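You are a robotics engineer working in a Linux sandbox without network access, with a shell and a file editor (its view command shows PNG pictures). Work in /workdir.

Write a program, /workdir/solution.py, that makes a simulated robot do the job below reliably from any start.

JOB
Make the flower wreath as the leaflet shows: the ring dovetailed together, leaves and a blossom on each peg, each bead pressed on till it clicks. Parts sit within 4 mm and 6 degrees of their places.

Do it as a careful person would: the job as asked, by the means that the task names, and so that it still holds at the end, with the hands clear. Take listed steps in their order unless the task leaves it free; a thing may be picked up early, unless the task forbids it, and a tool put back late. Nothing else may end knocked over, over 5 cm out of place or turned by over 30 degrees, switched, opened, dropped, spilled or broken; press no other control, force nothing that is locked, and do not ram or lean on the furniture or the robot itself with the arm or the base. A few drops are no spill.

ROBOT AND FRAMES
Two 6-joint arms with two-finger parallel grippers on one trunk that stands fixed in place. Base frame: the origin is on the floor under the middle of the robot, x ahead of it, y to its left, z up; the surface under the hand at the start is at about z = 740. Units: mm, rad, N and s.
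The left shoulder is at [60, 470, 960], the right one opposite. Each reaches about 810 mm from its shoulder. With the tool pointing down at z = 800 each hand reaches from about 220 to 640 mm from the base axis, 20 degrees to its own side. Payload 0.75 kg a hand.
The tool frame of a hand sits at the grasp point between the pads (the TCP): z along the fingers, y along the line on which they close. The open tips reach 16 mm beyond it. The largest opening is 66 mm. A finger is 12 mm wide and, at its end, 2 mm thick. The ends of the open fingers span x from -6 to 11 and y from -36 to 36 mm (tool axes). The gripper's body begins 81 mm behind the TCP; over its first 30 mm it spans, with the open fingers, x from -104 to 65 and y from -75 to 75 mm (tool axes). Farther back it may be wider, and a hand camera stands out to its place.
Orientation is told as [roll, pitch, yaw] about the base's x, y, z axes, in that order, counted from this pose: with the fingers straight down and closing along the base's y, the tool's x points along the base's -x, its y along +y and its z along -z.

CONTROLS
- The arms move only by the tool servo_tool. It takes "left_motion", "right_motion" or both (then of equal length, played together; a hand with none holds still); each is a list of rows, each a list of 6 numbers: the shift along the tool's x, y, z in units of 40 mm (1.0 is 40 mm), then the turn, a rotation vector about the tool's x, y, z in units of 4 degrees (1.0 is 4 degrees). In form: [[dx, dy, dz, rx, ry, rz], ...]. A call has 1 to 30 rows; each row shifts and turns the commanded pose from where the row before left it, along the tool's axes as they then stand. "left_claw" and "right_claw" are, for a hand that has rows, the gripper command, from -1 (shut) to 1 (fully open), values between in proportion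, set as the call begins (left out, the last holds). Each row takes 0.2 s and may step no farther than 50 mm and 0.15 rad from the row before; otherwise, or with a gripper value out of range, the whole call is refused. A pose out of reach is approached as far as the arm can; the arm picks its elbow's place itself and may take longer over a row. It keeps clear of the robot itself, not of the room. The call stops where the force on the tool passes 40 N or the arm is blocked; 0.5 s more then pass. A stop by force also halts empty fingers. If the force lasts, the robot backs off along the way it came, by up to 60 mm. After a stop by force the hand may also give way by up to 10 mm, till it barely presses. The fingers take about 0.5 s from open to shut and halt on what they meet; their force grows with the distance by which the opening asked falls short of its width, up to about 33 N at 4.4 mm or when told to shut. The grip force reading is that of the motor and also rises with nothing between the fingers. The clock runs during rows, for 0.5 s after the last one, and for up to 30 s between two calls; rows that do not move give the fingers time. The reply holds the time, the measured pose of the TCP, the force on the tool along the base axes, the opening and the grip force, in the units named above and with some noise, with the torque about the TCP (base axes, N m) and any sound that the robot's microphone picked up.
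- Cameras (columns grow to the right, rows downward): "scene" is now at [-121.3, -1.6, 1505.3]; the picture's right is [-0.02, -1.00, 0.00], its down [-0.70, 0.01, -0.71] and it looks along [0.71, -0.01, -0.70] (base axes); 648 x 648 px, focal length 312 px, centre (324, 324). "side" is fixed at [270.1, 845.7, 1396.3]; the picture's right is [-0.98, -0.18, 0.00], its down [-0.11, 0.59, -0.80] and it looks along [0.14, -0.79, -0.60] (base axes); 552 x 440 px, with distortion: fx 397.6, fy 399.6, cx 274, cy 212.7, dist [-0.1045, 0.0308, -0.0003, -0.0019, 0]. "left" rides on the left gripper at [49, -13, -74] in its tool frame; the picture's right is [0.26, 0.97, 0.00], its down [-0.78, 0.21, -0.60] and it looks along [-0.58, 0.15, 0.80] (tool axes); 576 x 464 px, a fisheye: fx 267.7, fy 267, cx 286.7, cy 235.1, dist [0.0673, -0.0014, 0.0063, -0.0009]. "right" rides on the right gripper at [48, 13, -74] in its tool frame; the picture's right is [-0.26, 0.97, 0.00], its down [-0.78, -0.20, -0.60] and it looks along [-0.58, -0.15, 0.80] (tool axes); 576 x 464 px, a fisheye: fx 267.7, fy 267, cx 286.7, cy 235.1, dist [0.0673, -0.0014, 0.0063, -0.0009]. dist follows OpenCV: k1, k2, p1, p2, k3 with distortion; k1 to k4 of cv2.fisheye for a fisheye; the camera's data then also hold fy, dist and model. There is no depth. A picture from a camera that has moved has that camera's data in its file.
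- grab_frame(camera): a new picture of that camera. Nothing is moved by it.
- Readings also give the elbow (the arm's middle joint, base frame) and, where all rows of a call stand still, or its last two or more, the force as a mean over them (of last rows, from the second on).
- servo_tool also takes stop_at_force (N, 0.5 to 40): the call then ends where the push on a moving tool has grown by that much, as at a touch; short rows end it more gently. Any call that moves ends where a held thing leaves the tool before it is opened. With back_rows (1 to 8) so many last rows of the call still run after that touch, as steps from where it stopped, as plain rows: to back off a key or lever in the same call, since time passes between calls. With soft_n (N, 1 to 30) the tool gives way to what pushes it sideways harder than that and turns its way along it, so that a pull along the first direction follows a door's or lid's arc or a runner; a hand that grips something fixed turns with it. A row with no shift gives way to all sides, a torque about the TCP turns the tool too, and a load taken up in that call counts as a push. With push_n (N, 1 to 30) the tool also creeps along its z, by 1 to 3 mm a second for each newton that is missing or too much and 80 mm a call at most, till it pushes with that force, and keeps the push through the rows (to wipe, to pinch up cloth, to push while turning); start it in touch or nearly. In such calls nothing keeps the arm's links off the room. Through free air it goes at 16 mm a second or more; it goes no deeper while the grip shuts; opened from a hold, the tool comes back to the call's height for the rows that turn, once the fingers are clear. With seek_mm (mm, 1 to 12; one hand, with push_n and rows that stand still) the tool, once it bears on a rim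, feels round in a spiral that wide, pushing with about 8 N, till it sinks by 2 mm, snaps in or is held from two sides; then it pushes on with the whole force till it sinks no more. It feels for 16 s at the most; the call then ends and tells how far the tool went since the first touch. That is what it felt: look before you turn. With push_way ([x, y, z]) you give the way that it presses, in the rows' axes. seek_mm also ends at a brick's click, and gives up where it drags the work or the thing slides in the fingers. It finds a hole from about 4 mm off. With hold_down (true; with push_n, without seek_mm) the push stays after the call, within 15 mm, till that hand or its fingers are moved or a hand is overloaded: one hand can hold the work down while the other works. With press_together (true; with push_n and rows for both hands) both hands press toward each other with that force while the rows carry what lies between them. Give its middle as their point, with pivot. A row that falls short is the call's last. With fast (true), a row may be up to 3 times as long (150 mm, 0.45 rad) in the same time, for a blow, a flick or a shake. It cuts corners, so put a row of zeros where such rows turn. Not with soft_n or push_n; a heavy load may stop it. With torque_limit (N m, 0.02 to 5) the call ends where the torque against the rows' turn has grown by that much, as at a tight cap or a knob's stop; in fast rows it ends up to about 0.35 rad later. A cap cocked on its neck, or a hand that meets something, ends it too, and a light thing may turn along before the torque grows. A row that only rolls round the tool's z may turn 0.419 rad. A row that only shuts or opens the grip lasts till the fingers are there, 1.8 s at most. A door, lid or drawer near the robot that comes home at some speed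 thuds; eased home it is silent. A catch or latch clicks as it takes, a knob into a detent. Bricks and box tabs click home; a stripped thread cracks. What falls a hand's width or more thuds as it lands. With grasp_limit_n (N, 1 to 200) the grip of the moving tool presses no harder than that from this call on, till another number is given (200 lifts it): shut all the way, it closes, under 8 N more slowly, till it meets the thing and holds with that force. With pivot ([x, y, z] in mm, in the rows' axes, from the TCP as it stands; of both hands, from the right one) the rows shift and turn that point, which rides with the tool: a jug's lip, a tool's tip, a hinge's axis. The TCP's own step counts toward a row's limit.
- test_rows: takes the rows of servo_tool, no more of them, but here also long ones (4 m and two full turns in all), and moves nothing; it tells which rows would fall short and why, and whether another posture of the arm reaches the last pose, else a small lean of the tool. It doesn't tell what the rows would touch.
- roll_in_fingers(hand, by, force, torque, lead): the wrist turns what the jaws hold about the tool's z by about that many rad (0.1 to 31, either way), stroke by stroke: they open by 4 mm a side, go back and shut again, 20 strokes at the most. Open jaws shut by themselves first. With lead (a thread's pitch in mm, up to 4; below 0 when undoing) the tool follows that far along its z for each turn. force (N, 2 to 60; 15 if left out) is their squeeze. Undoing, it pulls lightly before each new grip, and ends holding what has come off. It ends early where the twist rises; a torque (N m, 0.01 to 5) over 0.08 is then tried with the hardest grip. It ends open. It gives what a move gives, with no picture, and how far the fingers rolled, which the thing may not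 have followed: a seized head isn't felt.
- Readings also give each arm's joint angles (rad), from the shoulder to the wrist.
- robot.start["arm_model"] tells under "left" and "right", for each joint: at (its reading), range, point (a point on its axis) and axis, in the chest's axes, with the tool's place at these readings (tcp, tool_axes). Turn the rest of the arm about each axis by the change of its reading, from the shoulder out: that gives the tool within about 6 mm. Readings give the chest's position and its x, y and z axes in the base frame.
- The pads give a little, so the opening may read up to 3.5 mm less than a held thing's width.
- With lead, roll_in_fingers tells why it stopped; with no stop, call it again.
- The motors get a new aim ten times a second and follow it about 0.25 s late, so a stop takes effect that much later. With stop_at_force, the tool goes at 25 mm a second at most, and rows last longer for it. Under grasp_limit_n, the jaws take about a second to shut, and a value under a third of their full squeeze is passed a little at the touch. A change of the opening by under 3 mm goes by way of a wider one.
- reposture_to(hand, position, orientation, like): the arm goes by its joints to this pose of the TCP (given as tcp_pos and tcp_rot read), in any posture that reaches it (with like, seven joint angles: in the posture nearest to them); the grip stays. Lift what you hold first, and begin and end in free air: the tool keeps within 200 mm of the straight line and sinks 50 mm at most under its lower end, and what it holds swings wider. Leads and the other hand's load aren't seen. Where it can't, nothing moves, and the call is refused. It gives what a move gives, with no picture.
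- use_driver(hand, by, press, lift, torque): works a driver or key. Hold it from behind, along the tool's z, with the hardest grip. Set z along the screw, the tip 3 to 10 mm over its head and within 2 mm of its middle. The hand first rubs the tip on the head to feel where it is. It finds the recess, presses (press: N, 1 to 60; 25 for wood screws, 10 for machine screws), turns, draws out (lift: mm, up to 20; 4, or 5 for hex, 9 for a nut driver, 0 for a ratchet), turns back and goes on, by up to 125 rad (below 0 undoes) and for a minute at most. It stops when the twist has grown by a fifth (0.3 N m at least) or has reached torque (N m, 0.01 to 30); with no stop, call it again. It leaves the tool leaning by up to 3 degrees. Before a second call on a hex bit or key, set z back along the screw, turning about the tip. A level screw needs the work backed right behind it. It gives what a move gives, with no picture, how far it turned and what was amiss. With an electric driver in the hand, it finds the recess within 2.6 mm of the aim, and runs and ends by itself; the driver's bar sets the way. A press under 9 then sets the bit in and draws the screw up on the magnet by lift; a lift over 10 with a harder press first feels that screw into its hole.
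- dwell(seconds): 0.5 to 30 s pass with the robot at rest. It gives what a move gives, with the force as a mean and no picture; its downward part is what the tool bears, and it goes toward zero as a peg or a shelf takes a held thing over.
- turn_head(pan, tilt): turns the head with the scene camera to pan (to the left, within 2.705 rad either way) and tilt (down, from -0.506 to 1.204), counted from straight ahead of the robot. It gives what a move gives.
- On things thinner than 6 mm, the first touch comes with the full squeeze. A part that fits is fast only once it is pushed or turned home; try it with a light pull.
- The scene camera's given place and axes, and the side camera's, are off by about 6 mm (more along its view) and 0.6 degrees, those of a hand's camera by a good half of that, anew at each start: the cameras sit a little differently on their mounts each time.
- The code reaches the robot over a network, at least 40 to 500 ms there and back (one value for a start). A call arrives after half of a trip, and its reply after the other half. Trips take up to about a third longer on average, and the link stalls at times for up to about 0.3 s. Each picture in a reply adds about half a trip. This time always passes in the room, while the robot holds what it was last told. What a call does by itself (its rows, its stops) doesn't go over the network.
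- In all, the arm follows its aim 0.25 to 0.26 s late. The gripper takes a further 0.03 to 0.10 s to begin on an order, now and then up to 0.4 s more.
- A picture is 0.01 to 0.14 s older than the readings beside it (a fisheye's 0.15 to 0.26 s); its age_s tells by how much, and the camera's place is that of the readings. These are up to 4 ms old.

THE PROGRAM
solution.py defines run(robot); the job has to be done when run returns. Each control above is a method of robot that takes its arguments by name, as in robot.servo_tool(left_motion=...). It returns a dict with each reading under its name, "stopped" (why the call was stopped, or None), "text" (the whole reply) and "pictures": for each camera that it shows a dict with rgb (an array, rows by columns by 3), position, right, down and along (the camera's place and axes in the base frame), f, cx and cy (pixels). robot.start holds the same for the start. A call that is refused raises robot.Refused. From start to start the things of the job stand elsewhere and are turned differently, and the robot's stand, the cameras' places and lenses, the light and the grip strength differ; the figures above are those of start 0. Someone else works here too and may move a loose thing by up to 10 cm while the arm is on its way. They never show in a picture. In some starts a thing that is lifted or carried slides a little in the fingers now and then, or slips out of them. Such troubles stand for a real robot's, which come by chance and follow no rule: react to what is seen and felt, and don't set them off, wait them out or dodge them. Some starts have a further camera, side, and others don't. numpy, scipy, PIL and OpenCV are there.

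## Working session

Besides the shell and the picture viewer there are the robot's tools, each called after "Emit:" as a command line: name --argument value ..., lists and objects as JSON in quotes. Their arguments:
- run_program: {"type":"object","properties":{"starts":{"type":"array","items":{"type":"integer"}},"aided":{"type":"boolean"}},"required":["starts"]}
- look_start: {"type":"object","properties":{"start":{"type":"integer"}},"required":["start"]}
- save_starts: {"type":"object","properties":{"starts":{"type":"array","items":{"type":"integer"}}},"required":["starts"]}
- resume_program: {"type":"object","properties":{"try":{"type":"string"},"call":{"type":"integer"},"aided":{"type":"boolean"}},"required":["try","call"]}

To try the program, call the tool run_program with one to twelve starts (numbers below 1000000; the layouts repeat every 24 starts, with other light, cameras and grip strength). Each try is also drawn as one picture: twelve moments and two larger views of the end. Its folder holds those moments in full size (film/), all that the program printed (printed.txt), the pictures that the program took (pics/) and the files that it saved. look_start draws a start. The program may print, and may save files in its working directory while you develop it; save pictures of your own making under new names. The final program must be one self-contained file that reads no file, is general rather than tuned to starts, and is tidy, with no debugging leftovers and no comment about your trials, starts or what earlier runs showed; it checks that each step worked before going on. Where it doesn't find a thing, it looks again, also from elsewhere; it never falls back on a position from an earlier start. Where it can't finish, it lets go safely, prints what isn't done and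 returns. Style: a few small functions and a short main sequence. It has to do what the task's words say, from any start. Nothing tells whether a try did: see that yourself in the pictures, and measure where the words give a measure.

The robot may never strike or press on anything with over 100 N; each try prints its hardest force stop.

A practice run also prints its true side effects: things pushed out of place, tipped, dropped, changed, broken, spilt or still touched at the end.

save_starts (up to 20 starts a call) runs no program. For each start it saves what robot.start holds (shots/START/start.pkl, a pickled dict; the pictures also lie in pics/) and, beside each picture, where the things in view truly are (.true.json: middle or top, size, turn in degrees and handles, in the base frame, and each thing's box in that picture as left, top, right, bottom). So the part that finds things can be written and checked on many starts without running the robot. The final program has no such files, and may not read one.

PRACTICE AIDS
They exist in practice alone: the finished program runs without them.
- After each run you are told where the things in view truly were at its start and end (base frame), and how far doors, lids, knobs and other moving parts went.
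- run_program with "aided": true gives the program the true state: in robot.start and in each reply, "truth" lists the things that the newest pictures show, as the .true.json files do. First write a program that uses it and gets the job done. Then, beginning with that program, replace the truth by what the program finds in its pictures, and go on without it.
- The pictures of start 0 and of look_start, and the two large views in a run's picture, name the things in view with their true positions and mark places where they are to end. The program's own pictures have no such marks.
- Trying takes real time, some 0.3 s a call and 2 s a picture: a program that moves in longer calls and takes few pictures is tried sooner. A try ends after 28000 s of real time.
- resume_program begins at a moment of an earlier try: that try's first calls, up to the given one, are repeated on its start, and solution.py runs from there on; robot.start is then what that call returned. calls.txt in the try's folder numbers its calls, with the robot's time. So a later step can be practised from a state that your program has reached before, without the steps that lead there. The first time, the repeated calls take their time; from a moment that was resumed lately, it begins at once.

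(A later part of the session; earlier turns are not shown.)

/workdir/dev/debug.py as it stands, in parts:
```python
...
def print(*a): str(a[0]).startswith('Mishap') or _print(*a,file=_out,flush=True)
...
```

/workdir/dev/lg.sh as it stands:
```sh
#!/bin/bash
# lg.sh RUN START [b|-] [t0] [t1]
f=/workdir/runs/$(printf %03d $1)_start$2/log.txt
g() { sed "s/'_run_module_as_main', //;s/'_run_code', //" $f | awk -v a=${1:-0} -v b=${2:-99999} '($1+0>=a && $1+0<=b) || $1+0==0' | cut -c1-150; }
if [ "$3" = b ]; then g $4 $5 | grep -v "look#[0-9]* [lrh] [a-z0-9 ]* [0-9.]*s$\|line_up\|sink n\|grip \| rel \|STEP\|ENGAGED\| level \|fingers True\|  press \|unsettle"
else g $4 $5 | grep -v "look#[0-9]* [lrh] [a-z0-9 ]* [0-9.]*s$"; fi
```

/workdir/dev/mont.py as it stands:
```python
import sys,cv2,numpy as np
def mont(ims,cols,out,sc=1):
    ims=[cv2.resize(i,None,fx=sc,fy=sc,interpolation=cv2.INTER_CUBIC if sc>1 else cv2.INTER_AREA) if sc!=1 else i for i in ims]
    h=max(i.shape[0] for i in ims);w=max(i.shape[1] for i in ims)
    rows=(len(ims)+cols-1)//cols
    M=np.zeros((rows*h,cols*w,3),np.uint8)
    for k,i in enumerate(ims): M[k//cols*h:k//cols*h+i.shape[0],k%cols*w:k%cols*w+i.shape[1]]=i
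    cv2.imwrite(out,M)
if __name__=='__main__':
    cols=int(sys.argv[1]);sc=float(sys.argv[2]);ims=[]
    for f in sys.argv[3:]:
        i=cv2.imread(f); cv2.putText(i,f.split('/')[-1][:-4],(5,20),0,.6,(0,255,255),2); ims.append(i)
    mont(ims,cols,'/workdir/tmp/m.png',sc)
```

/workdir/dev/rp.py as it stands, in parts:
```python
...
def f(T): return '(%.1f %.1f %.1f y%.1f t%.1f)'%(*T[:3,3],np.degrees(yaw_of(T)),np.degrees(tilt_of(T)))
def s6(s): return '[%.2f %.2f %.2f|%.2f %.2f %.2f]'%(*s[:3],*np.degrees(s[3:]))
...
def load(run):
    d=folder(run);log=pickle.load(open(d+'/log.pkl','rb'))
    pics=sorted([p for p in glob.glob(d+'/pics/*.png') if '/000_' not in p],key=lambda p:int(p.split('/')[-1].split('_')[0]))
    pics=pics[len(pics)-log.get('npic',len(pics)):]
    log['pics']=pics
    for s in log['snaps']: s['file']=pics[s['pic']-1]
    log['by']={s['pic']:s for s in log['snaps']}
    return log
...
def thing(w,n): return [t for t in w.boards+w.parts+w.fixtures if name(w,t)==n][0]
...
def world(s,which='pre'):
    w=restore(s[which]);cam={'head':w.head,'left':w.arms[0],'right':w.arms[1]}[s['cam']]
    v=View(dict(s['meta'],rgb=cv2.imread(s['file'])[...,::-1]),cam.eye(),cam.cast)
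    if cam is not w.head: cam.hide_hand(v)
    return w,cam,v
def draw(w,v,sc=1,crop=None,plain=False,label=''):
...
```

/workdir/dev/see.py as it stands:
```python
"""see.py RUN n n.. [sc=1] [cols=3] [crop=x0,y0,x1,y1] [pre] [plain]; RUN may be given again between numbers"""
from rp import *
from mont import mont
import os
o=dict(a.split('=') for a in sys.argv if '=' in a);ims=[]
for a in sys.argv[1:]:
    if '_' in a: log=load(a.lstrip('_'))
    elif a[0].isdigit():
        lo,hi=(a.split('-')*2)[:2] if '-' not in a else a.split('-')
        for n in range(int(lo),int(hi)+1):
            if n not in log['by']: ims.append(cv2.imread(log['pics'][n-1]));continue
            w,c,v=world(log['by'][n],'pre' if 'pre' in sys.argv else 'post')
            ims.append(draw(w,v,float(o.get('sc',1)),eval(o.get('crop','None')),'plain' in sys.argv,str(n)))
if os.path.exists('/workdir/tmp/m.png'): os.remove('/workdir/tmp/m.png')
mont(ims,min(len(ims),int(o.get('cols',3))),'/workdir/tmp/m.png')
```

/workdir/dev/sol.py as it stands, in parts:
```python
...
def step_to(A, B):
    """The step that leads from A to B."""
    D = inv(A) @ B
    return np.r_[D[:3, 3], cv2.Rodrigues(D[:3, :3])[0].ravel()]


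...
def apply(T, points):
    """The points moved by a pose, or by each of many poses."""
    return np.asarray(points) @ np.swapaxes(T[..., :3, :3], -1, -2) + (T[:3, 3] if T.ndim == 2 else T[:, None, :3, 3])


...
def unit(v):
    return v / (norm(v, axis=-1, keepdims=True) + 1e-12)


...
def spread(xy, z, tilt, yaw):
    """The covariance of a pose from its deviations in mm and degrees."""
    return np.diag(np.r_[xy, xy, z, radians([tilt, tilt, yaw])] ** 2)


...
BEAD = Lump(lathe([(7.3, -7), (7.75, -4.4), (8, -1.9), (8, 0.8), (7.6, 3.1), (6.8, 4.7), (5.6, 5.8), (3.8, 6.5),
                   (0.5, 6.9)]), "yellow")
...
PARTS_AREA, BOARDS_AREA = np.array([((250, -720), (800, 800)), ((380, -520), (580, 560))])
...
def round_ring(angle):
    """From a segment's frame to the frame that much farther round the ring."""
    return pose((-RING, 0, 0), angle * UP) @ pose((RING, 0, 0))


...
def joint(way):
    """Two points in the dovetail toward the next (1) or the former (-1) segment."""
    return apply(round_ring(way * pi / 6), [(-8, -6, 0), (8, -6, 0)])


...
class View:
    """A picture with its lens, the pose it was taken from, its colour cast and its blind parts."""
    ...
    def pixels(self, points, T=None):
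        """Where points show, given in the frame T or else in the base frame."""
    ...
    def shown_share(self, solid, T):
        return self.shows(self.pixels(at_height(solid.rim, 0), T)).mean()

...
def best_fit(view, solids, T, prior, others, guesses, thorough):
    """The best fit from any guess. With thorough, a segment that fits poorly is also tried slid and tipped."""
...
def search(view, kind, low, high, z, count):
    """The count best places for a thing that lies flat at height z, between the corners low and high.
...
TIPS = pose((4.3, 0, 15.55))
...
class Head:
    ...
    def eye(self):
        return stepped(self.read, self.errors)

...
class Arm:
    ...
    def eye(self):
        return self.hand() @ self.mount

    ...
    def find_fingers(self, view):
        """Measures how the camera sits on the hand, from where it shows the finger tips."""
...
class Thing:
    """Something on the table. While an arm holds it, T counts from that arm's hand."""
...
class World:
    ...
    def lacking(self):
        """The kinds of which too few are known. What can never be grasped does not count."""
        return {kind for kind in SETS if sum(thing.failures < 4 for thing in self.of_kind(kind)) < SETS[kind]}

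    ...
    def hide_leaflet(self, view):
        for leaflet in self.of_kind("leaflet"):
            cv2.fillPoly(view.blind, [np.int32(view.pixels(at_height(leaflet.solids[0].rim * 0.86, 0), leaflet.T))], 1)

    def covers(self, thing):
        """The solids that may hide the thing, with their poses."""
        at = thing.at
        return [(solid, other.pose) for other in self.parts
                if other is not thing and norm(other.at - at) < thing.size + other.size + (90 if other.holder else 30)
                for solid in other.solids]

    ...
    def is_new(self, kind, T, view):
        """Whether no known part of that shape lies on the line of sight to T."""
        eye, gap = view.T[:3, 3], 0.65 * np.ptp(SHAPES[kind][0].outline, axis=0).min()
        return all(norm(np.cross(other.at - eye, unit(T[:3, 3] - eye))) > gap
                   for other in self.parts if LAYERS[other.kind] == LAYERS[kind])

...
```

View /workdir/tmp/m.png

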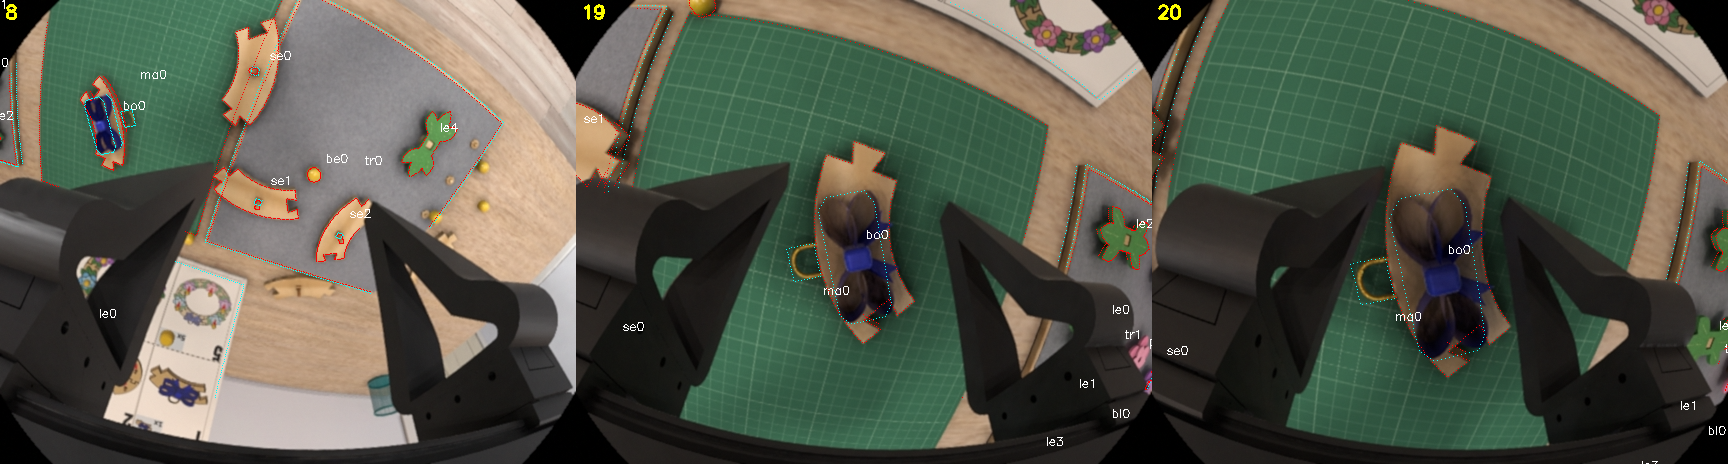

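```bash
cd /workdir && cat > dev/a.py <<'E'
from rp import *
import sol
from multiprocessing import Pool
cv2.setNumThreads(1)
def job(r):
    log=load(r);txt=''
    for side in('right','left'):
        o=[]
        for s in [s for s in log['snaps'] if s['cam']==side][:7]:
            w,c,v=world(s);v=View(dict(s['meta'],rgb=cv2.imread(s['file'])[...,::-1]),c.eye(),c.cast)
            if c.opening<60: continue
            c.mount=m0=inv(TIPS)@c.given_mount;v.T=c.eye();F=[];F0=sol.Fit
            sol.Fit=lambda *a,**k:F.append(F0(*a,**k)) or F[-1]
            c.find_fingers(v);sol.Fit=F0;b=max(F,key=lambda f:f.hits)
            st=step_to(m0,c.mount);tip=apply(m0@inv(c.mount),(0,0,0));o.append([*tip,np.degrees(st[5]),b.share])
        o=np.array(o);md=np.median(o,0)
        txt+='%s %s med %s first-med %s sh %s dev %s\n'%(r,side[0],md[:4].round(1),(o[0]-md)[:4].round(1),o[:,4].round(2),norm(o[:,:3]-md[:3],axis=1).round(1))
    return txt
print(''.join(Pool(2).map(job,['19_%d'%k for k in(0,1,2,3,4,5,7,10,20,23)])))
E
python3 dev/a.py
```

```text
19_0 r med [ 1.1 -5.6 -0.5  0.4] first-med [-0.  -0.   0.1  0. ] sh [0.59 0.64 0.64 0.59 0.54 0.6  0.45] dev [0.1 0.1 0.  0.1 0.1 0.  5.8]
19_0 l med [-2.9  1.8  4.2  0. ] first-med [-0.  0.  0.  0.] sh [0.65 0.65 0.64 0.65 0.62 0.65 0.65] dev [0.  0.  0.  0.  0.1 0.  0. ]
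19_1 r med [-0.9 -1.3  7.9 -0. ] first-med [ 0.   0.  -0.1  0. ] sh [0.58 0.62 0.62 0.58 0.55 0.62 0.6 ] dev [0.1 0.  0.  0.  0.1 0.  0. ]
19_1 l med [-2.6 -0.   4.4 -0.3] first-med [ 0. -0.  0.  0.] sh [0.66 0.64 0.65 0.58 0.57 0.54 0.66] dev [ 0.   0.   0.1  0.   0.2 13.8  0.1]
19_2 r med [-4.5 -3.3  3.6  0.2] first-med [ 0.  0. -0.  0.] sh [0.65 0.64 0.64 0.59 0.62 0.61 0.51] dev [0.  0.1 0.  0.  0.  0.  0.1]
19_2 l med [-4.7 -3.3  4.2 -0.1] first-med [-0. -0.  0. -0.] sh [0.65 0.62 0.65 0.62 0.43 0.64 0.65] dev [0.  0.  0.  0.  7.1 0.  0. ]
19_3 r med [-3.3 -1.4 -1.1 -0.1] first-med [-0. -0.  0. -0.] sh [0.64 0.64 0.65 0.66 0.53 0.65] dev [0.  0.1 0.  0.  0.1 0.1]
19_3 l med [-0.9 -1.1  1.4 -0.5] first-med [ 0.  0.  0. -0.] sh [0.65 0.64 0.64 0.59 0.54 0.5  0.65] dev [0.  0.  0.  0.  0.1 0.1 0. ]
19_4 r med [ 4.5 -3.5 -1.8  0.1] first-med [-0.  0. -0.  0.] sh [0.6  0.62 0.62 0.58 0.64 0.6  0.62] dev [0.  0.  0.  0.2 0.  0.  0. ]
19_4 l med [ 1.9  2.3  4.3 -0. ] first-med [-0. -0.  0.  0.] sh [0.58 0.65 0.62 0.67 0.61 0.62 0.61] dev [0.  0.  0.  0.  0.  0.  0.1]
19_5 r med [-0.2 -3.2  2.6  0. ] first-med [ 0. -0.  0.  0.] sh [0.64 0.61 0.61 0.61 0.59 0.64 0.64] dev [0.  0.1 0.1 0.1 0.  0.  0. ]
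19_5 l med [-1.5  2.6  7.6  0.2] first-med [ 2.1 -3.  -6.4  1. ] sh [0.53 0.64 0.59 0.51 0.52 0.56 0.62] dev [7.4 0.1 0.1 0.2 0.  0.1 0.1]
19_7 r med [-5.3 -3.  -1.  -0. ] first-med [ 0.  0.  0. -0.] sh [0.65 0.64 0.65 0.66 0.66 0.66 0.66] dev [0.  0.1 0.  0.  0.  0.  0.1]
19_7 l med [-1.9  0.8 -3.1 -0.4] first-med [ 0.  -0.  -0.1  0. ] sh [0.65 0.64 0.64 0.62 0.64 0.65 0.64] dev [0.1 0.  0.  0.1 0.  0.  0. ]
19_10 r med [-1.4  2.1  1.5  0.2] first-med [ 0.  0. -0.  0.] sh [0.64 0.65 0.64 0.62 0.54 0.65 0.64] dev [0.  0.1 0.1 0.1 0.1 0.  0. ]
19_10 l med [-0.2  6.   3.  -0.1] first-med [-0.1 -0.   0.3 -0. ] sh [0.64 0.62 0.62 0.57 0.56 0.52 0.64] dev [0.3 0.  0.  0.1 0.1 0.  0. ]
19_20 r med [-1.5 -1.6 -1.1  0.3] first-med [-0.  0. -0. -0.] sh [0.61 0.55 0.64 0.65 0.49 0.64 0.53] dev [0.  0.2 0.  0.  0.1 0.  0.1]
19_20 l med [-3.2 -3.  -4.8  0.3] first-med [ 0. -0. -0.  0.] sh [0.66 0.65 0.62 0.65 0.64 0.65 0.66] dev [0.  0.1 0.1 0.  0.  0.1 0. ]
19_23 r med [ 2.5 -7.1 -2.   0.2] first-med [ 0.  0. -0. -0.] sh [0.61 0.6  0.62 0.57 0.57 0.62 0.6 ] dev [0.  0.1 0.  0.1 0.  0.1 0. ]
19_23 l med [-0.6 -4.3 -3.5  0.4] first-med [ 0.  -0.   0.1 -0. ] sh [0.64 0.64 0.64 0.59 0.59 0.64 0.62] dev [0.1 0.  0.  0.  0.  0.  0. ]
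```

```bash
cd /workdir && cat > dev/a.py <<'E'
from rp import *
from mont import mont
from multiprocessing import Pool
cv2.setNumThreads(1)
def job(r):
    log=load(r);ims=[]
    for s in log['snaps'][6:45]:
        w,c,v=world(s,'post')
        if 'bead' not in w.lacking() or c.held: continue
        w.hide_leaflet(v);eye=v.T[:3,3]
        for sc,T in search(v,'bead',*np.clip([eye[:2]-250,eye[:2]+250],*PARTS_AREA),750,7):
            if sc<.4 or not w.is_new('bead',T,v) or unit(eye-T[:3,3])[2]<.6 or v.shown_share(BEAD,T)<.7: continue
            F=best_fit(v,[BEAD],T,spread(3,3,1,1),w.covers(Thing('bead',T)),[None,T],True)
            p=v.pixels(T[None,:3,3])[0];d=norm(T[:3,3]-eye);R=int(267*20/d);im=cv2.resize(cv2.getRectSubPix(np.uint8(v.rgb[...,::-1]),(2*R+1,2*R+1),tuple(p)),(96,96),interpolation=cv2.INTER_CUBIC)
            cv2.putText(im,'%s:%d d%.0f'%(r[3:],s['pic'],d),(1,10),0,.35,(255,255,255));cv2.putText(im,'%.2f %.2f %d'%(sc,F.share,F.hits),(1,92),0,.35,(255,255,255));ims.append(im)
    return ims[:12]
mont(sum(Pool(2).map(job,['19_%d'%k for k in(0,1,2,3,4,5,7,10,20,23,13,19)]),[]),14,'/workdir/tmp/m.png')
E
python3 dev/a.py
```

```text
(no output)
```

View /workdir/tmp/m.png

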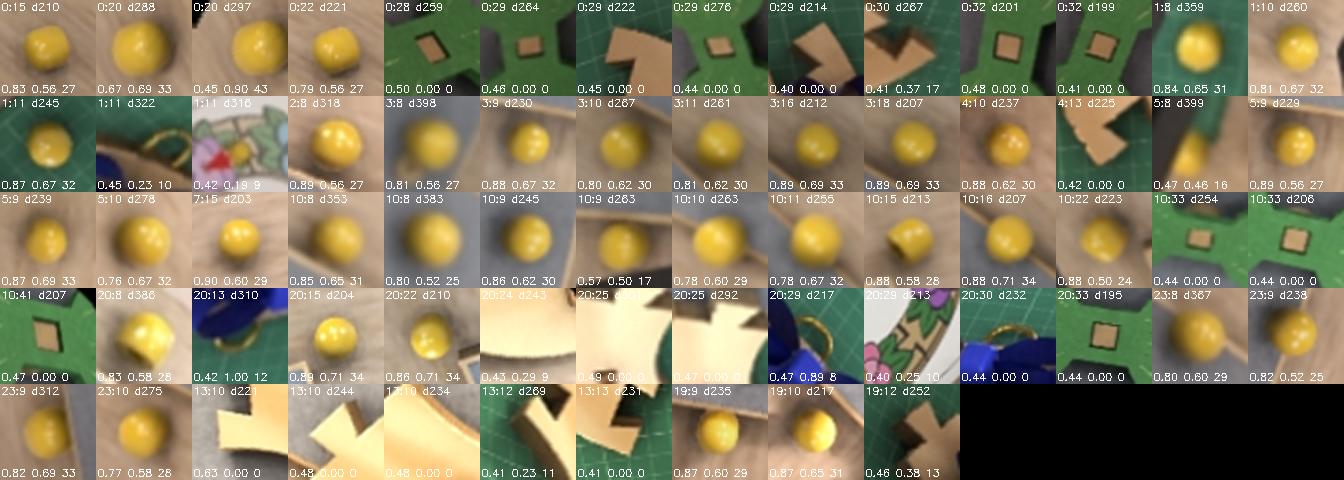

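```bash
cd /workdir && dev/lg.sh 19 1 - 132 700 | grep -v "grip\|level\|STEP" | cut -c1-132
```

```text
 145  line_up n 2 off 0.78 2.5
 148  sink n 2 off 0.64 -0.4
 163  line_up n 1 off 0.62 1.6
 165  sink n 2 off 1.70 0.2
 171 PUT se0 (501.1 367.7 749.9 y149.9 t0.1)
 171 PICK call 68 se1 left cost 0.5 w42 (488.5 183.5 748.0 y-168.0 t5.0) lean 6 at [0.  0.  3.5] to (436.0 260.0 750.0 y30.0 t0.0)
 185  line_up n 2 off 0.71 2.4
 187  sink n 1 off 1.12 -1.7
 200  line_up n 2 off 0.25 0.9
 201  sink n 1 off 0.24 0.4
 206 PUT se1 (435.3 258.0 750.0 y29.8 t0.0)
 206 PICK call 89 bo0 left cost 2.0 w42 (470.7 36.8 743.5 y13.8 t0.2) lean -11 at [-2.1 19.8  3.5] to (515.2 110.9 743.0 y40.0 t0.0)
 218  line_up n 5 off 0.74 1.1
 219  sink n 1 off 2.99 -0.6
 227  line_up n 1 off 1.64 1.1
 229  sink n 1 off 1.38 0.5
 234 PUT bo0 (516.0 110.2 743.0 y40.2 t0.0)
 234 PICK call 111 se2 left cost 1.9 w42 (354.3 197.6 749.4 y-5.8 t5.6) lean 6 at [ -1.7 -18.1   3.5] to (426.5 142.3 743.0 y100.2 t
 243  line_up n 1 off 0.39 2.0
 245  sink n 1 off 0.36 0.1
 264  line_up n 4 off 0.05 0.0
 266  sink n 2 off 1.35 1.5
 266    rel [1.2 2.2 6.8|-0.3 0.2 0.0] j3 1.55
 269  sink n 2 off 1.32 -0.0
 269    rel [1.3 2.3 4.0|-0.1 0.1 0.4] j3 1.55
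 269  ENGAGED
 272  sink n 2 off 1.83 0.2
 277 PUT se2 (423.8 142.5 742.9 y100.2 t0.0) 0[0.8 1.0 -0.3|0.1 0.0 -0.3]
 277 PICK call 141 se0 left cost 4.9 w42 (501.2 367.3 750.0 y149.7 t0.2) lean -32 at [-6.9 35.6  4.3] to (531.6 16.6 743.0 y-19.6 t0
 293  line_up n 3 off 0.59 1.0
 295  sink n 1 off 0.17 -0.2
 316  line_up n 7 off 0.39 2.1
 319  sink n 2 off 0.30 2.1
 319    rel [-1.3 -2.5 7.8|-0.3 -0.2 -0.7] j3 0.99
 322  sink n 2 off 3.27 1.5
 322    rel [2.1 -1.9 6.7|-0.7 -0.6 0.4] j3 1.00
 322  ENGAGED
 326  sink n 3 off 0.89 -2.6
 330   unsettle bo0 2
 330 PUT se0 (528.1 18.6 742.9 y-18.2 t0.0) 0[1.7 -1.1 -0.1|0.0 -0.5 1.6]
 330 PICK call 178 se3 left cost 6.5 w42 (395.0 537.2 747.1 y174.9 t6.9) lean 43 at [ -1.7 -18.1   4.5] to (457.2 -44.6 743.0 y-78.2
 347  line_up n 6 off 1.60 1.8
 350  sink n 2 off 1.50 -2.3
 372  line_up n 4 off 0.51 -1.1
 373  sink n 1 off 0.61 1.0
 373    rel [1.2 -3.7 8.4|2.8 -0.5 -0.9] j3 0.93
 376   unsettle se0 2
 376    rel [0.2 -7.1 12.2|2.9 -0.2 1.0] j3 0.97
 380  line_up n 4 off 0.53 -1.0
 383  sink n 2 off 2.42 3.5
 383    rel [0.5 -1.4 9.0|4.4 -1.6 -0.1] j3 1.01
 385    rel [-2.2 -6.5 10.7|3.9 -0.9 0.1] j3 1.02
 393  line_up n 7 off 0.44 -0.0
 395  sink n 2 off 3.24 4.5
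 395    rel [1.6 -2.0 10.4|5.5 -1.7 0.1] j3 1.01
 398    rel [-2.7 -5.5 12.3|5.5 -1.4 0.1] j3 1.04
 408  line_up n 9 off 0.77 -1.7
 411  sink n 2 off 2.26 4.7
 411    rel [0.6 -1.9 9.3|4.6 -1.7 0.2] j3 1.01
 414    rel [0.5 -6.0 13.7|4.4 -1.6 0.5] j3 1.03
 419  line_up n 4 off 0.53 -0.2
 421  sink n 2 off 2.69 4.7
 421    rel [1.2 -2.8 10.0|5.3 -2.2 0.8] j3 1.04
 423    rel [-5.7 -6.0 11.7|4.8 -1.6 1.0] j3 1.08
 426  line_up n 2 off 0.07 -0.9
 428  sink n 2 off 3.34 4.6
 428    rel [0.9 -2.5 9.1|4.6 -2.0 -0.4] j3 1.04
 430    rel [-3.1 -4.8 11.7|4.2 -1.4 -0.0] j3 1.07
 431  line_up n 1 off 0.21 -0.7
 434  sink n 2 off 2.03 4.8
 434    rel [-0.4 -2.8 9.5|4.8 -1.6 0.3] j3 1.05
 435    rel [-2.7 -6.6 11.1|4.4 -0.9 0.5] j3 1.06
 437  line_up n 1 off 0.16 0.6
 439  sink n 2 off 2.00 4.5
 439    rel [1.1 -3.6 9.4|4.7 -1.7 -0.0] j3 1.06
 442    rel [-0.8 -7.7 13.7|4.7 -1.6 0.1] j3 1.08
 444  line_up n 1 off 0.52 0.2
 446  sink n 2 off 3.03 4.8
 446    rel [0.4 -1.7 9.4|4.7 -1.8 -0.2] j3 1.06
 449    rel [0.8 -5.8 16.4|4.7 -2.2 -0.2] j3 1.08
 452  line_up n 2 off 0.23 0.7
 454  sink n 2 off 3.47 4.5
 454    rel [1.5 -3.9 9.7|5.0 -1.9 -0.1] j3 1.06
 456    rel [-2.2 -6.9 12.9|5.0 -1.3 -0.0] j3 1.08
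 456 TROUBLE the segment does not go in ['advance', 'dovetail', 'engage']
 478  line_up n 1 off 1.79 1.8
 482  sink n 3 off 4.66 5.7
 487 PUT se3 (417.4 -4.7 743.5 y-179.3 t2.5)
 487 PICK call 303 se3 right cost 5.8 w42 (417.4 -4.7 743.5 y-179.3 t2.5) lean 13 at [-6.9 35.6  3.5] to (451.8 -38.4 743.0 y-81.4 t
 511  line_up n 2 off 0.84 1.7
 512  sink n 1 off 0.55 -0.4
 524  line_up n 2 off 0.45 1.2
 527  sink n 2 off 1.79 -4.4
 527    rel [1.1 -1.6 0.5|0.2 0.0 0.2] j3 0.91
 527  ENGAGED
 528  sink n 1 off 1.28 0.6
 533 PUT se3 (446.5 -40.6 742.8 y-81.9 t0.0) 5[1.2 -2.0 1.8|-1.0 -0.1 0.0]
 533 PICK call 332 se1 left cost 2.0 w42 (433.3 257.1 749.6 y27.6 t1.1) lean 21 at [-6.9 35.6  3.9] to (358.3 -5.2 743.0 y-141.9 t0.
 553  line_up n 1 off 1.47 1.6
 554  sink n 1 off 0.88 -0.5
 579  line_up n 8 off 0.50 0.1
 581  sink n 2 off 1.74 0.2
 581    rel [0.8 -1.8 5.5|0.3 0.0 -0.5] j3 1.28
 581  ENGAGED
 585  sink n 3 off 1.52 0.9
 590 PUT se1 (357.0 -4.4 742.9 y-142.1 t0.1) 4[0.6 -2.1 0.1|0.0 -0.0 -0.7]
 590 PICK call 368 se4 left cost 1.1 w42 (515.2 544.6 739.8 y-87.6 t0.2) lean 11 at [ -1.7 -18.1   3.5] to (346.2 86.0 743.0 y159.9 
 608  line_up n 2 off 1.46 1.3
 612  sink n 3 off 2.51 -1.9
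 628  line_up n 5 off 0.46 -0.6
 630  sink n 2 off 1.85 0.9
 630    rel [1.0 2.7 8.1|-1.9 1.6 -0.5] j3 1.51
 632    rel [1.4 6.1 15.1|-1.6 1.9 -0.6] j3 1.51
 639  line_up n 6 off 0.61 -1.0
timeError: time cap

 640 END calls 402 pics 85 cpu 28
```

```bash
cd /workdir && dev/lg.sh 19 23 - 200 700 | grep -v "level\|STEP" | cut -c1-132
```

```text
 202  line_up n 2 off 1.27 1.2
 204  sink n 1 off 0.75 0.4
 205  grip 0.0 -> 40.7
 216  line_up n 2 off 0.96 0.6
 217  sink n 1 off 0.19 0.3
 219  grip 51.7 -> 51.8
 223 PUT se0 (588.3 -179.2 742.9 y119.8 t0.1)
 223 PICK call 90 se3 left cost 3.4 w42 (609.7 51.9 747.3 y-99.5 t13.1) lean 30 at [ -6.9 -35.6   4.5] to (480.0 238.0 750.0 y-30.0 
 252  line_up n 2 off 0.24 2.2
 256  sink n 2 off 0.41 -1.6
 257  grip 0.0 -> 40.7
 270  line_up n 2 off 0.79 2.0
 271  sink n 1 off 0.93 0.4
 273  grip 51.7 -> 51.7
 276 PUT se3 (481.8 238.4 749.9 y-29.9 t0.1)
 276 PICK call 116 se3 left cost 5.5 w42 (481.8 238.4 749.9 y-29.9 t0.1) lean 37 at [0.  0.  4.5] to (529.3 -32.5 743.0 y30.4 t0.0)
 294  line_up n 1 off 1.50 1.9
 298  sink n 2 off 0.64 -0.2
 300  grip 0.0 -> 41.4
 316  line_up n 4 off 0.17 -0.5
 319  sink n 2 off 0.70 -2.0
 319    rel [0.9 1.6 5.4|-1.7 0.4 0.5] j3 0.99
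 319  ENGAGED
 322  sink n 1 off 1.20 0.6
 324  grip 52.4 -> 52.7
 327 PUT se3 (531.8 -32.9 743.0 y29.3 t0.0) 0[0.3 1.0 -0.0|0.0 0.0 -0.0]
 327 PICK call 143 le4 left cost 3.5 w44 (401.1 268.0 760.2 y0.0 t0.1) lean 30 at [25.   0.   1.2] to (531.8 -32.9 753.0 y119.3 t0.0
 341  line_up n 2 off 1.65 1.4
 343  sink n 1 off 0.41 -0.1
 345  grip 0.0 -> 42.7
 357  line_up n 1 off 0.90 2.3
 359  sink n 1 off 0.58 0.4
 359    rel [-0.8 -1.4 15.8|0.2 0.0 0.0] j3 0.98
 359  ENGAGED
 364  line_up n 3 off 0.63 -1.4
 369  sink n 3 off 1.06 1.6
 371  grip 53.7 -> 54.0
 374 PUT le4 (532.4 -33.6 753.3 y119.9 t0.0) 1[-0.3 -0.2 0.5|-0.0 0.0 0.1]
 374 PICK call 170 bl0 right cost 6.4 w50 (375.7 -430.0 759.9 y45.8 t0.0) lean 37 at [-3.4  0.5  0.2] to (532.1 -33.5 757.0 y-42.2 t
 398  line_up n 1 off 1.18 2.1
 401  sink n 2 off 1.93 -0.4
 403  grip 0.0 -> 51.0
 405 STOPPED stopped in row 4 (right hand): the held thing left the tool; the commanded pose is now the measured one
 405 TEXT stopped in row 4 (right hand): the held thing left the tool; the commanded pose is now the measured one
 405 TROUBLE the right arm stopped: stopped in row 4 (right hand): the held thing left the tool; the commanded pose is now  ['advanc
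 409 GATHER {'blue'}
 412 NEW bl1(335.2 -426.2 750.3 y0.9 t0.2)
 412 gathered, lacking set()
 412 PICK call 189 bl1 right cost 3.6 w50 (335.2 -426.2 750.3 y0.9 t0.2) lean 30 at [-1.1 -3.   2.7] to (532.3 -34.1 757.0 y173.8 t0
 423  line_up n 2 off 1.07 0.9
 425  sink n 1 off 1.08 0.3
 427  grip 0.0 -> 48.9
 428 STOPPED stopped in row 4 (right hand): the held thing left the tool; the commanded pose is now the measured one
 428 TEXT stopped in row 4 (right hand): the held thing left the tool; the commanded pose is now the measured one
 428 TROUBLE the right arm stopped: stopped in row 4 (right hand): the held thing left the tool; the commanded pose is now  ['advanc
 433 GATHER {'blue'}
 435 NEW bl1(333.6 -431.0 750.1 y61.7 t0.3)
 435 gathered, lacking set()
 435 PICK call 204 bl1 right cost 3.6 w50 (333.6 -431.0 750.1 y61.7 t0.3) lean 30 at [-3.2  0.1  2.9] to (532.3 -34.1 757.0 y-114.2 
 446  line_up n 2 off 0.31 0.9
 448  sink n 1 off 0.95 -0.7
 450  grip 0.0 -> 38.6
 464   unsettle bl1 10
 470  line_up n 1 off 0.95 0.7
 473  sink n 2 off 0.83 -2.0
 473    rel [0.1 -0.7 9.1|0.3 -0.1 -0.7] j3 1.20
 473  ENGAGED
 477  line_up n 2 off 0.44 -0.7
 480  sink n 2 off 0.83 0.9
 482  grip 48.6 -> 47.9
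 485 PUT bl1 (529.0 -31.6 757.1 y-112.9 t0.0) 1[0.9 0.5 0.2|0.0 0.0 0.1]
 502  bead be3 True (322.4 292.4 757.0 y0.0 t0.0) -0.25
 502 PICK call 237 be3 left cost 3.3 w16 (322.4 292.4 757.0 y0.0 t0.0) lean 37 at [ 0.  0. -1.] to (528.9 -30.4 770.0 y-179.0 t0.0)
 507  bead be3 True (322.8 292.6 757.0 y0.0 t0.0) -0.25 -0.23
 510  bead be3 True (322.8 292.8 757.0 y0.0 t0.0) -0.25 -0.23 -0.27
 515  line_up n 2 off 1.12 1.8
 518  sink n 2 off 0.93 -0.8
 520  grip 0.0 -> 15.7
 536  line_up n 1 off 0.72 1.7
 538  sink n 1 off 0.61 0.4
 538    rel [-0.7 0.3 6.2|0.0 0.4 0.0] j3 0.95
 538  ENGAGED
 540  sink n 1 off 0.98 0.4
 540 PRESS call 257 (531.5 -29.5 770.4 y-179.8 t0.4)
 542 TEXT heard: snap
 542   press [-0.7  0.4 -1.4] [-0.1 -0.1  0.3] F [0.3, -1.9, 8.2] w 15.6
 544   press [-0.7  0.5 -1.6] [-0.1 -0.2  0.2] F [2.9, -3.8, 11.1] w 15.6
 545   press [-0.8  0.8 -1.6] [-0.1 -0.1  0.5] F [8.5, -9.2, 13.1] w 15.6
 547   press [-1.6  2.2 -2.5] [-0.4 -0.7  0.1] F [5.4, -4.9, 15.4] w 15.6
 549   press [-2.1  2.7 -2.8] [-0.4 -0.8 -0.1] F [7.8, -5.6, 18.4] w 15.5
 551   press [-3.2  3.9 -2.9] [-0.6 -1.1 -0.1] F [5.9, -5.8, 21.5] w 15.5
 552   press [-3.6  4.7 -3.1] [-0.7 -1.4 -0.2] F [6.6, -6.3, 24.1] w 15.5
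 554   press [-4.   5.2 -3.2] [-0.9 -1.5 -0.1] F [7.8, -8.0, 28.1] w 15.5
 556   press [-4.6  5.6 -3.2] [-1.2 -1.6 -0.2] F [7.1, -7.8, 30.5] w 15.5
 558   press [-4.9  6.1 -3.6] [-1.3 -1.8 -0.2] F [12.7, -11.8, 32.8] w 15.5
 559 STOPPED stopped in row 3 (left hand): the force on the tool passed its limit at 43 N (the readings are from after the stop); th
 559 TEXT heard: pop
 559 TEXT stops so far: 1, the hardest at 43 N
 559 TEXT stopped in row 3 (left hand): the force on the tool passed its limit at 43 N (the readings are from after the stop); the c
 559 TROUBLE the left arm stopped: stopped in row 3 (left hand): the force on the tool passed its limit at 43 N (the readin ['advanc
 562 TEXT heard: snap
 562 TEXT stops so far: 1, the hardest at 43 N
 562   press [-3.1  3.4 43.8] [-1.4 -1.1  0.1] F [2.6, -0.8, -2.9] w 15.5
 563 TEXT stops so far: 1, the hardest at 43 N
 564 TEXT stops so far: 1, the hardest at 43 N
 567 TEXT stops so far: 1, the hardest at 43 N
 567   press [-72.7  48.9  34.1] [-18.8   0.   23.9] F [8.0, -6.3, -4.2] w 15.5
 570 TEXT heard: pop
 570 TEXT stops so far: 1, the hardest at 43 N
 570   press [-70.   46.2   2.6] [-18.6   1.   23.7] F [-8.4, 9.9, 13.6] w 15.5
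 571 TEXT stops so far: 1, the hardest at 43 N
 571   press [-69.   45.2   2.4] [-18.3   1.2  24.1] F [0.4, 2.4, 14.8] w 15.5
 573 TEXT stops so far: 1, the hardest at 43 N
 573   press [-68.5  44.7   2.2] [-18.    1.2  23.6] F [1.9, 1.4, 16.5] w 15.5
 575 TEXT stops so far: 1, the hardest at 43 N
 575   press [-68.8  44.3   2.2] [-17.9   1.6  23.7] F [6.4, -4.4, 13.4] w 15.5
 576 TEXT stops so far: 1, the hardest at 43 N
 576   press [-68.9  44.3   2.2] [-17.8   1.6  23.7] F [6.1, -4.8, 14.7] w 15.5
 578 TEXT stops so far: 1, the hardest at 43 N
 578   press [-70.   44.7   2.5] [-17.4   1.8  24.1] F [9.1, -9.0, 12.3] w 15.5
 580 TEXT stops so far: 1, the hardest at 43 N
 580   press [-70.8  45.2   2.5] [-17.6   1.8  23.7] F [11.0, -10.1, 11.6] w 15.5
 582 TEXT stops so far: 1, the hardest at 43 N
 582   press [-71.6  46.    2.6] [-17.7   1.9  23.8] F [9.5, -8.0, 13.6] w 15.5
 584 TEXT stops so far: 1, the hardest at 43 N
 584   press [-72.8  47.5   2.5] [-17.7   1.7  23.6] F [6.6, -8.4, 12.4] w 15.5
 585 TEXT stops so far: 1, the hardest at 43 N
 585   press [-73.4  48.    2.5] [-17.9   1.6  23.4] F [9.5, -10.5, 13.6] w 15.5
 585  line_up n 9 off 0.51 18.1
 587 TEXT stops so far: 1, the hardest at 43 N
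 587   press [-68.6  42.5   2. ] [-18.    1.7  24.2] F [-10.7, 12.5, 22.6] w 15.5
 589 TEXT stops so far: 1, the hardest at 43 N
 589   press [-67.7  41.8   1.9] [-17.6   2.   24. ] F [0.4, 3.1, 27.2] w 15.5
 592 TEXT stops so far: 1, the hardest at 43 N
 592   press [-67.4  41.2   2. ] [-17.6   2.2  24. ] F [-5.7, 6.2, 23.5] w 15.5
 592  sink n 3 off 8.66 22.6
 593 TEXT stops so far: 1, the hardest at 43 N
 593  grip 26.5 -> 26.4
 595 TEXT stops so far: 1, the hardest at 43 N
 595   press [-69.6  43.2  20.1] [-18.    0.9  24. ] F [3.3, -3.4, -5.0] w 26.5
 597 TEXT stops so far: 1, the hardest at 43 N
 597   press [-71.5  45.6  33.4] [-18.5   0.   24.4] F [1.1, -0.9, -3.8] w 66.1
 597  bead be3 True (462.5 5.4 750.0 y0.0 t0.0) -0.30
 597 PUT be3 (462.5 5.4 750.0 y0.0 t0.0)
 601 TEXT stops so far: 1, the hardest at 43 N
 601   press [123.6 225.4  39.2] [ 4.1 13.9 -5.7] F [-0.5, 0.6, 2.5] w 66.1
 601  bead be2 True (681.8 156.1 747.0 y0.0 t0.0) -0.20
 601 PICK call 292 be2 left cost 6.0 w16 (681.8 156.1 747.0 y0.0 t0.0) lean 37 at [ 0.  0. -1.] to (530.8 -25.3 770.0 y-29.2 t0.0)
 606 TEXT stops so far: 1, the hardest at 43 N
 606   press [148.  186.1  28.3] [ 12.9  -0.8 -17.9] F [-10.6, 4.5, 1.7] w 66.1
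 606  bead be2 True (682.0 156.0 747.0 y0.0 t0.0) -0.20 -0.28
 609 TEXT stops so far: 1, the hardest at 43 N
 609   press [147.2 185.8 -11.4] [ 12.8  -0.9 -17.9] F [-0.6, -0.2, 3.0] w 39.7
 609  bead be2 True (681.6 156.6 747.0 y0.0 t0.0) -0.20 -0.28 -0.30
 611 TEXT stops so far: 1, the hardest at 43 N
 611   press [148.5 184.7 -12. ] [ 12.8  -0.5 -17.9] F [2.4, -0.9, -2.5] w 25.2
 613 TEXT stops so far: 1, the hardest at 43 N
 613   press [147.4 186.6 -21.8] [ 13.   -0.3 -18.2] F [-3.9, 1.6, 3.7] w 25.2
 614 TEXT stops so far: 1, the hardest at 43 N
 614   press [149.3 185.9 -17.6] [ 12.9  -0.3 -17.7] F [-3.3, 0.5, -2.1] w 25.2
 614  line_up n 2 off 1.39 -1.2
 616 TEXT stops so far: 1, the hardest at 43 N
 616   press [150.7 184.9 -24. ] [ 13.1   0.3 -17.8] F [-11.0, 4.6, 5.7] w 25.2
 616  sink n 1 off 0.39 -1.6
 618 TEXT stops so far: 1, the hardest at 43 N
 618  grip 0.0 -> 16.1
 620 TEXT stops so far: 1, the hardest at 43 N
 620   press [146.8 185.9  -8.7] [ 12.7  -0.5 -17.8] F [11.0, -4.2, -5.9] w 16.1
 624 TEXT stops so far: 1, the hardest at 43 N
 624   press [-3.8  4.7 31.5] [-5.  -0.5  5.4] F [7.2, -6.3, -1.1] w 16.1
 626 TEXT stops so far: 1, the hardest at 43 N
 626   press [-3.3  5.1 10.3] [-4.8 -0.5  5.6] F [0.8, -0.9, 0.5] w 16.1
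 628 TEXT stops so far: 1, the hardest at 43 N
 628   press [-3.7  3.8  6.1] [-4.9 -0.1  5.6] F [0.5, 0.0, 2.1] w 16.1
 630 TEXT stops so far: 1, the hardest at 43 N
 630   press [-1.3  5.4  6.9] [-4.5 -0.2  5.6] F [3.8, -2.3, -4.4] w 16.1
 631 TEXT stops so far: 1, the hardest at 43 N
 631   press [-1.8  3.1  9.8] [-4.8  0.3  5.1] F [0.9, -2.1, -2.4] w 16.1
 633 TEXT stops so far: 1, the hardest at 43 N
 633   press [0.  4.  8.4] [-4.6  0.1  6.1] F [-5.5, 5.2, 2.2] w 16.1
 634 TEXT stops so far: 1, the hardest at 43 N
 634   press [-1.6  4.4  8.2] [-4.6 -0.1  5.6] F [10.8, -8.5, -3.7] w 16.1
 636 TEXT stops so far: 1, the hardest at 43 N
 636   press [-1.5  4.   9.4] [-4.6 -0.1  5.6] F [-7.9, 8.0, 2.2] w 16.1
 636  line_up n 6 off 0.91 -0.8
 637 TEXT stops so far: 1, the hardest at 43 N
 637   press [1.8 1.1 4.9] [-4.2  0.7  5.4] F [1.3, -1.1, 1.0] w 16.1
 637  sink n 1 off 1.99 1.2
 637    rel [4.9 0.4 6.6|-0.1 -0.4 0.2] j3 0.87
 640 TEXT stops so far: 1, the hardest at 43 N
 640   press [-0.2  2.9  3.8] [-4.7 -0.4  5.3] F [3.1, -2.9, -3.6] w 16.1
timeError: time cap

 641 END calls 316 pics 65 cpu 25
```

```bash
cd /workdir; awk '$1>355 && $1<400' runs/019_start1/log.txt | grep "look#" | cut -c1-70; python3 dev/see.py 19_1 41 42 43 45 cols=2 sc=1.5 crop=40,0,540,300
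```

```text
 364  look#44 l bo0 le0 le1 le3 ma0 pi0 pu1 se0 se2 se3 tr1 0.2s
 367  look#45 l bo0 le0 le1 se0 se3 0.1s
 373  look#46 l bo0 le0 le1 se0 se3 0.1s
 376  look#47 l bo0 le0 le1 se0 se3 0.1s
 383  look#48 l bo0 le0 le1 le2 se0 se3 0.1s
 385  look#49 l bo0 le0 le1 le2 se0 se3 0.1s
 395  look#50 l bo0 le0 le1 le2 se0 se3 0.1s
 398  look#51 l bo0 le0 le1 le2 se0 se3 0.1s
```

View /workdir/tmp/m.png

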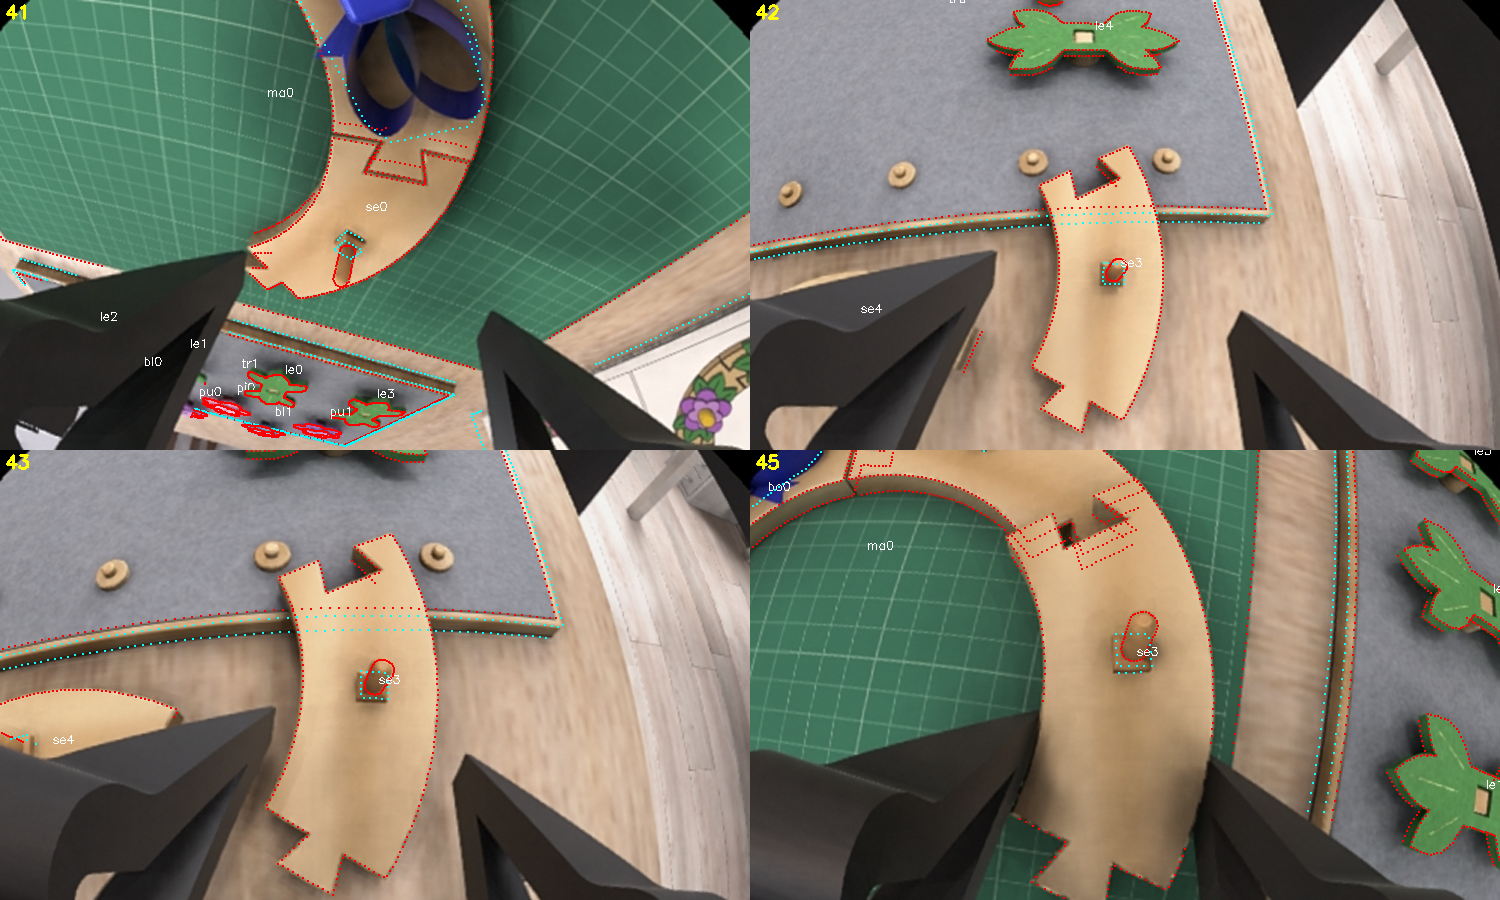

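```bash
cd /workdir && cat > dev/a.py <<'E'
from rp import *
from mont import mont
log=load('19_1');ims=[]
for n in (44,46,47,48,50,52):
    w,c,v=world(log['by'][n],'post');a,b=thing(w,'se3'),thing(w,'se0');w0,c0,_=world(log['by'][n],'pre')
    J=lambda w:(apply(inv(thing(w,'se0').T@round_ring(-pi/3))@thing(w,'se3').pose,joint(1))-joint(1)).mean(0)
    print(n,'pre',J(w0),'post',J(w),'held step',s6(step_to(thing(w0,'se3').T,a.T)),'nb-in-cam',s6(step_to(inv(c0.eye())@thing(w0,'se0').T,inv(c.eye())@b.T)),f(b.T))
    ims.append(draw(w,v,3,(200,0,360,130),True,str(n)))
mont(ims,3,'/workdir/tmp/m.png')
E
python3 dev/a.py
```

```text
44 pre [ 1.15 15.17 54.77] post [-1.75 15.53 55.72] held step [-1.80 1.47 2.05|-0.21 -2.11 4.61] nb-in-cam [-0.96 1.86 0.38|-0.21 -0.16 0.24] (528.4 20.3 742.9 y-18.1 t0.0)
46 pre [ 0.78 -3.32  5.56] post [ 1.16 -3.69  8.55] held step [0.15 0.12 1.04|2.88 -0.75 -0.35] nb-in-cam [0.23 0.30 0.06|-0.01 -0.06 0.23] (528.5 20.7 742.9 y-17.8 t0.1)
47 pre [-2.75 -9.03 11.65] post [ 0.15 -6.93 12.9 ] held step [0.05 0.03 0.37|0.47 -0.07 -0.07] nb-in-cam [-1.16 0.69 0.10|0.45 -0.53 -1.98] (528.0 21.2 743.1 y-19.8 t0.8)
48 pre [ 0.65 -1.63  8.68] post [ 0.47 -1.27  9.76] held step [0.09 0.08 0.42|0.77 -0.19 -0.12] nb-in-cam [0.01 -0.45 0.09|0.14 -0.21 -0.09] (527.7 21.0 743.1 y-19.9 t1.0)
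50 pre [ 1.06 -1.57 10.16] post [ 1.58 -1.77 11.33] held step [0.06 0.07 0.40|0.97 -0.18 -0.06] nb-in-cam [0.13 0.44 -0.11|-0.06 -0.10 -0.16] (527.4 21.0 743.1 y-20.3 t1.3)
52 pre [ 0.62 -2.19 10.06] post [ 0.61 -1.61 10.24] held step [-0.01 0.00 0.17|0.09 0.15 -0.00] nb-in-cam [-0.38 -0.34 0.07|-0.01 -0.01 -0.15] (527.1 20.4 743.1 y-20.5 t1.3)
```

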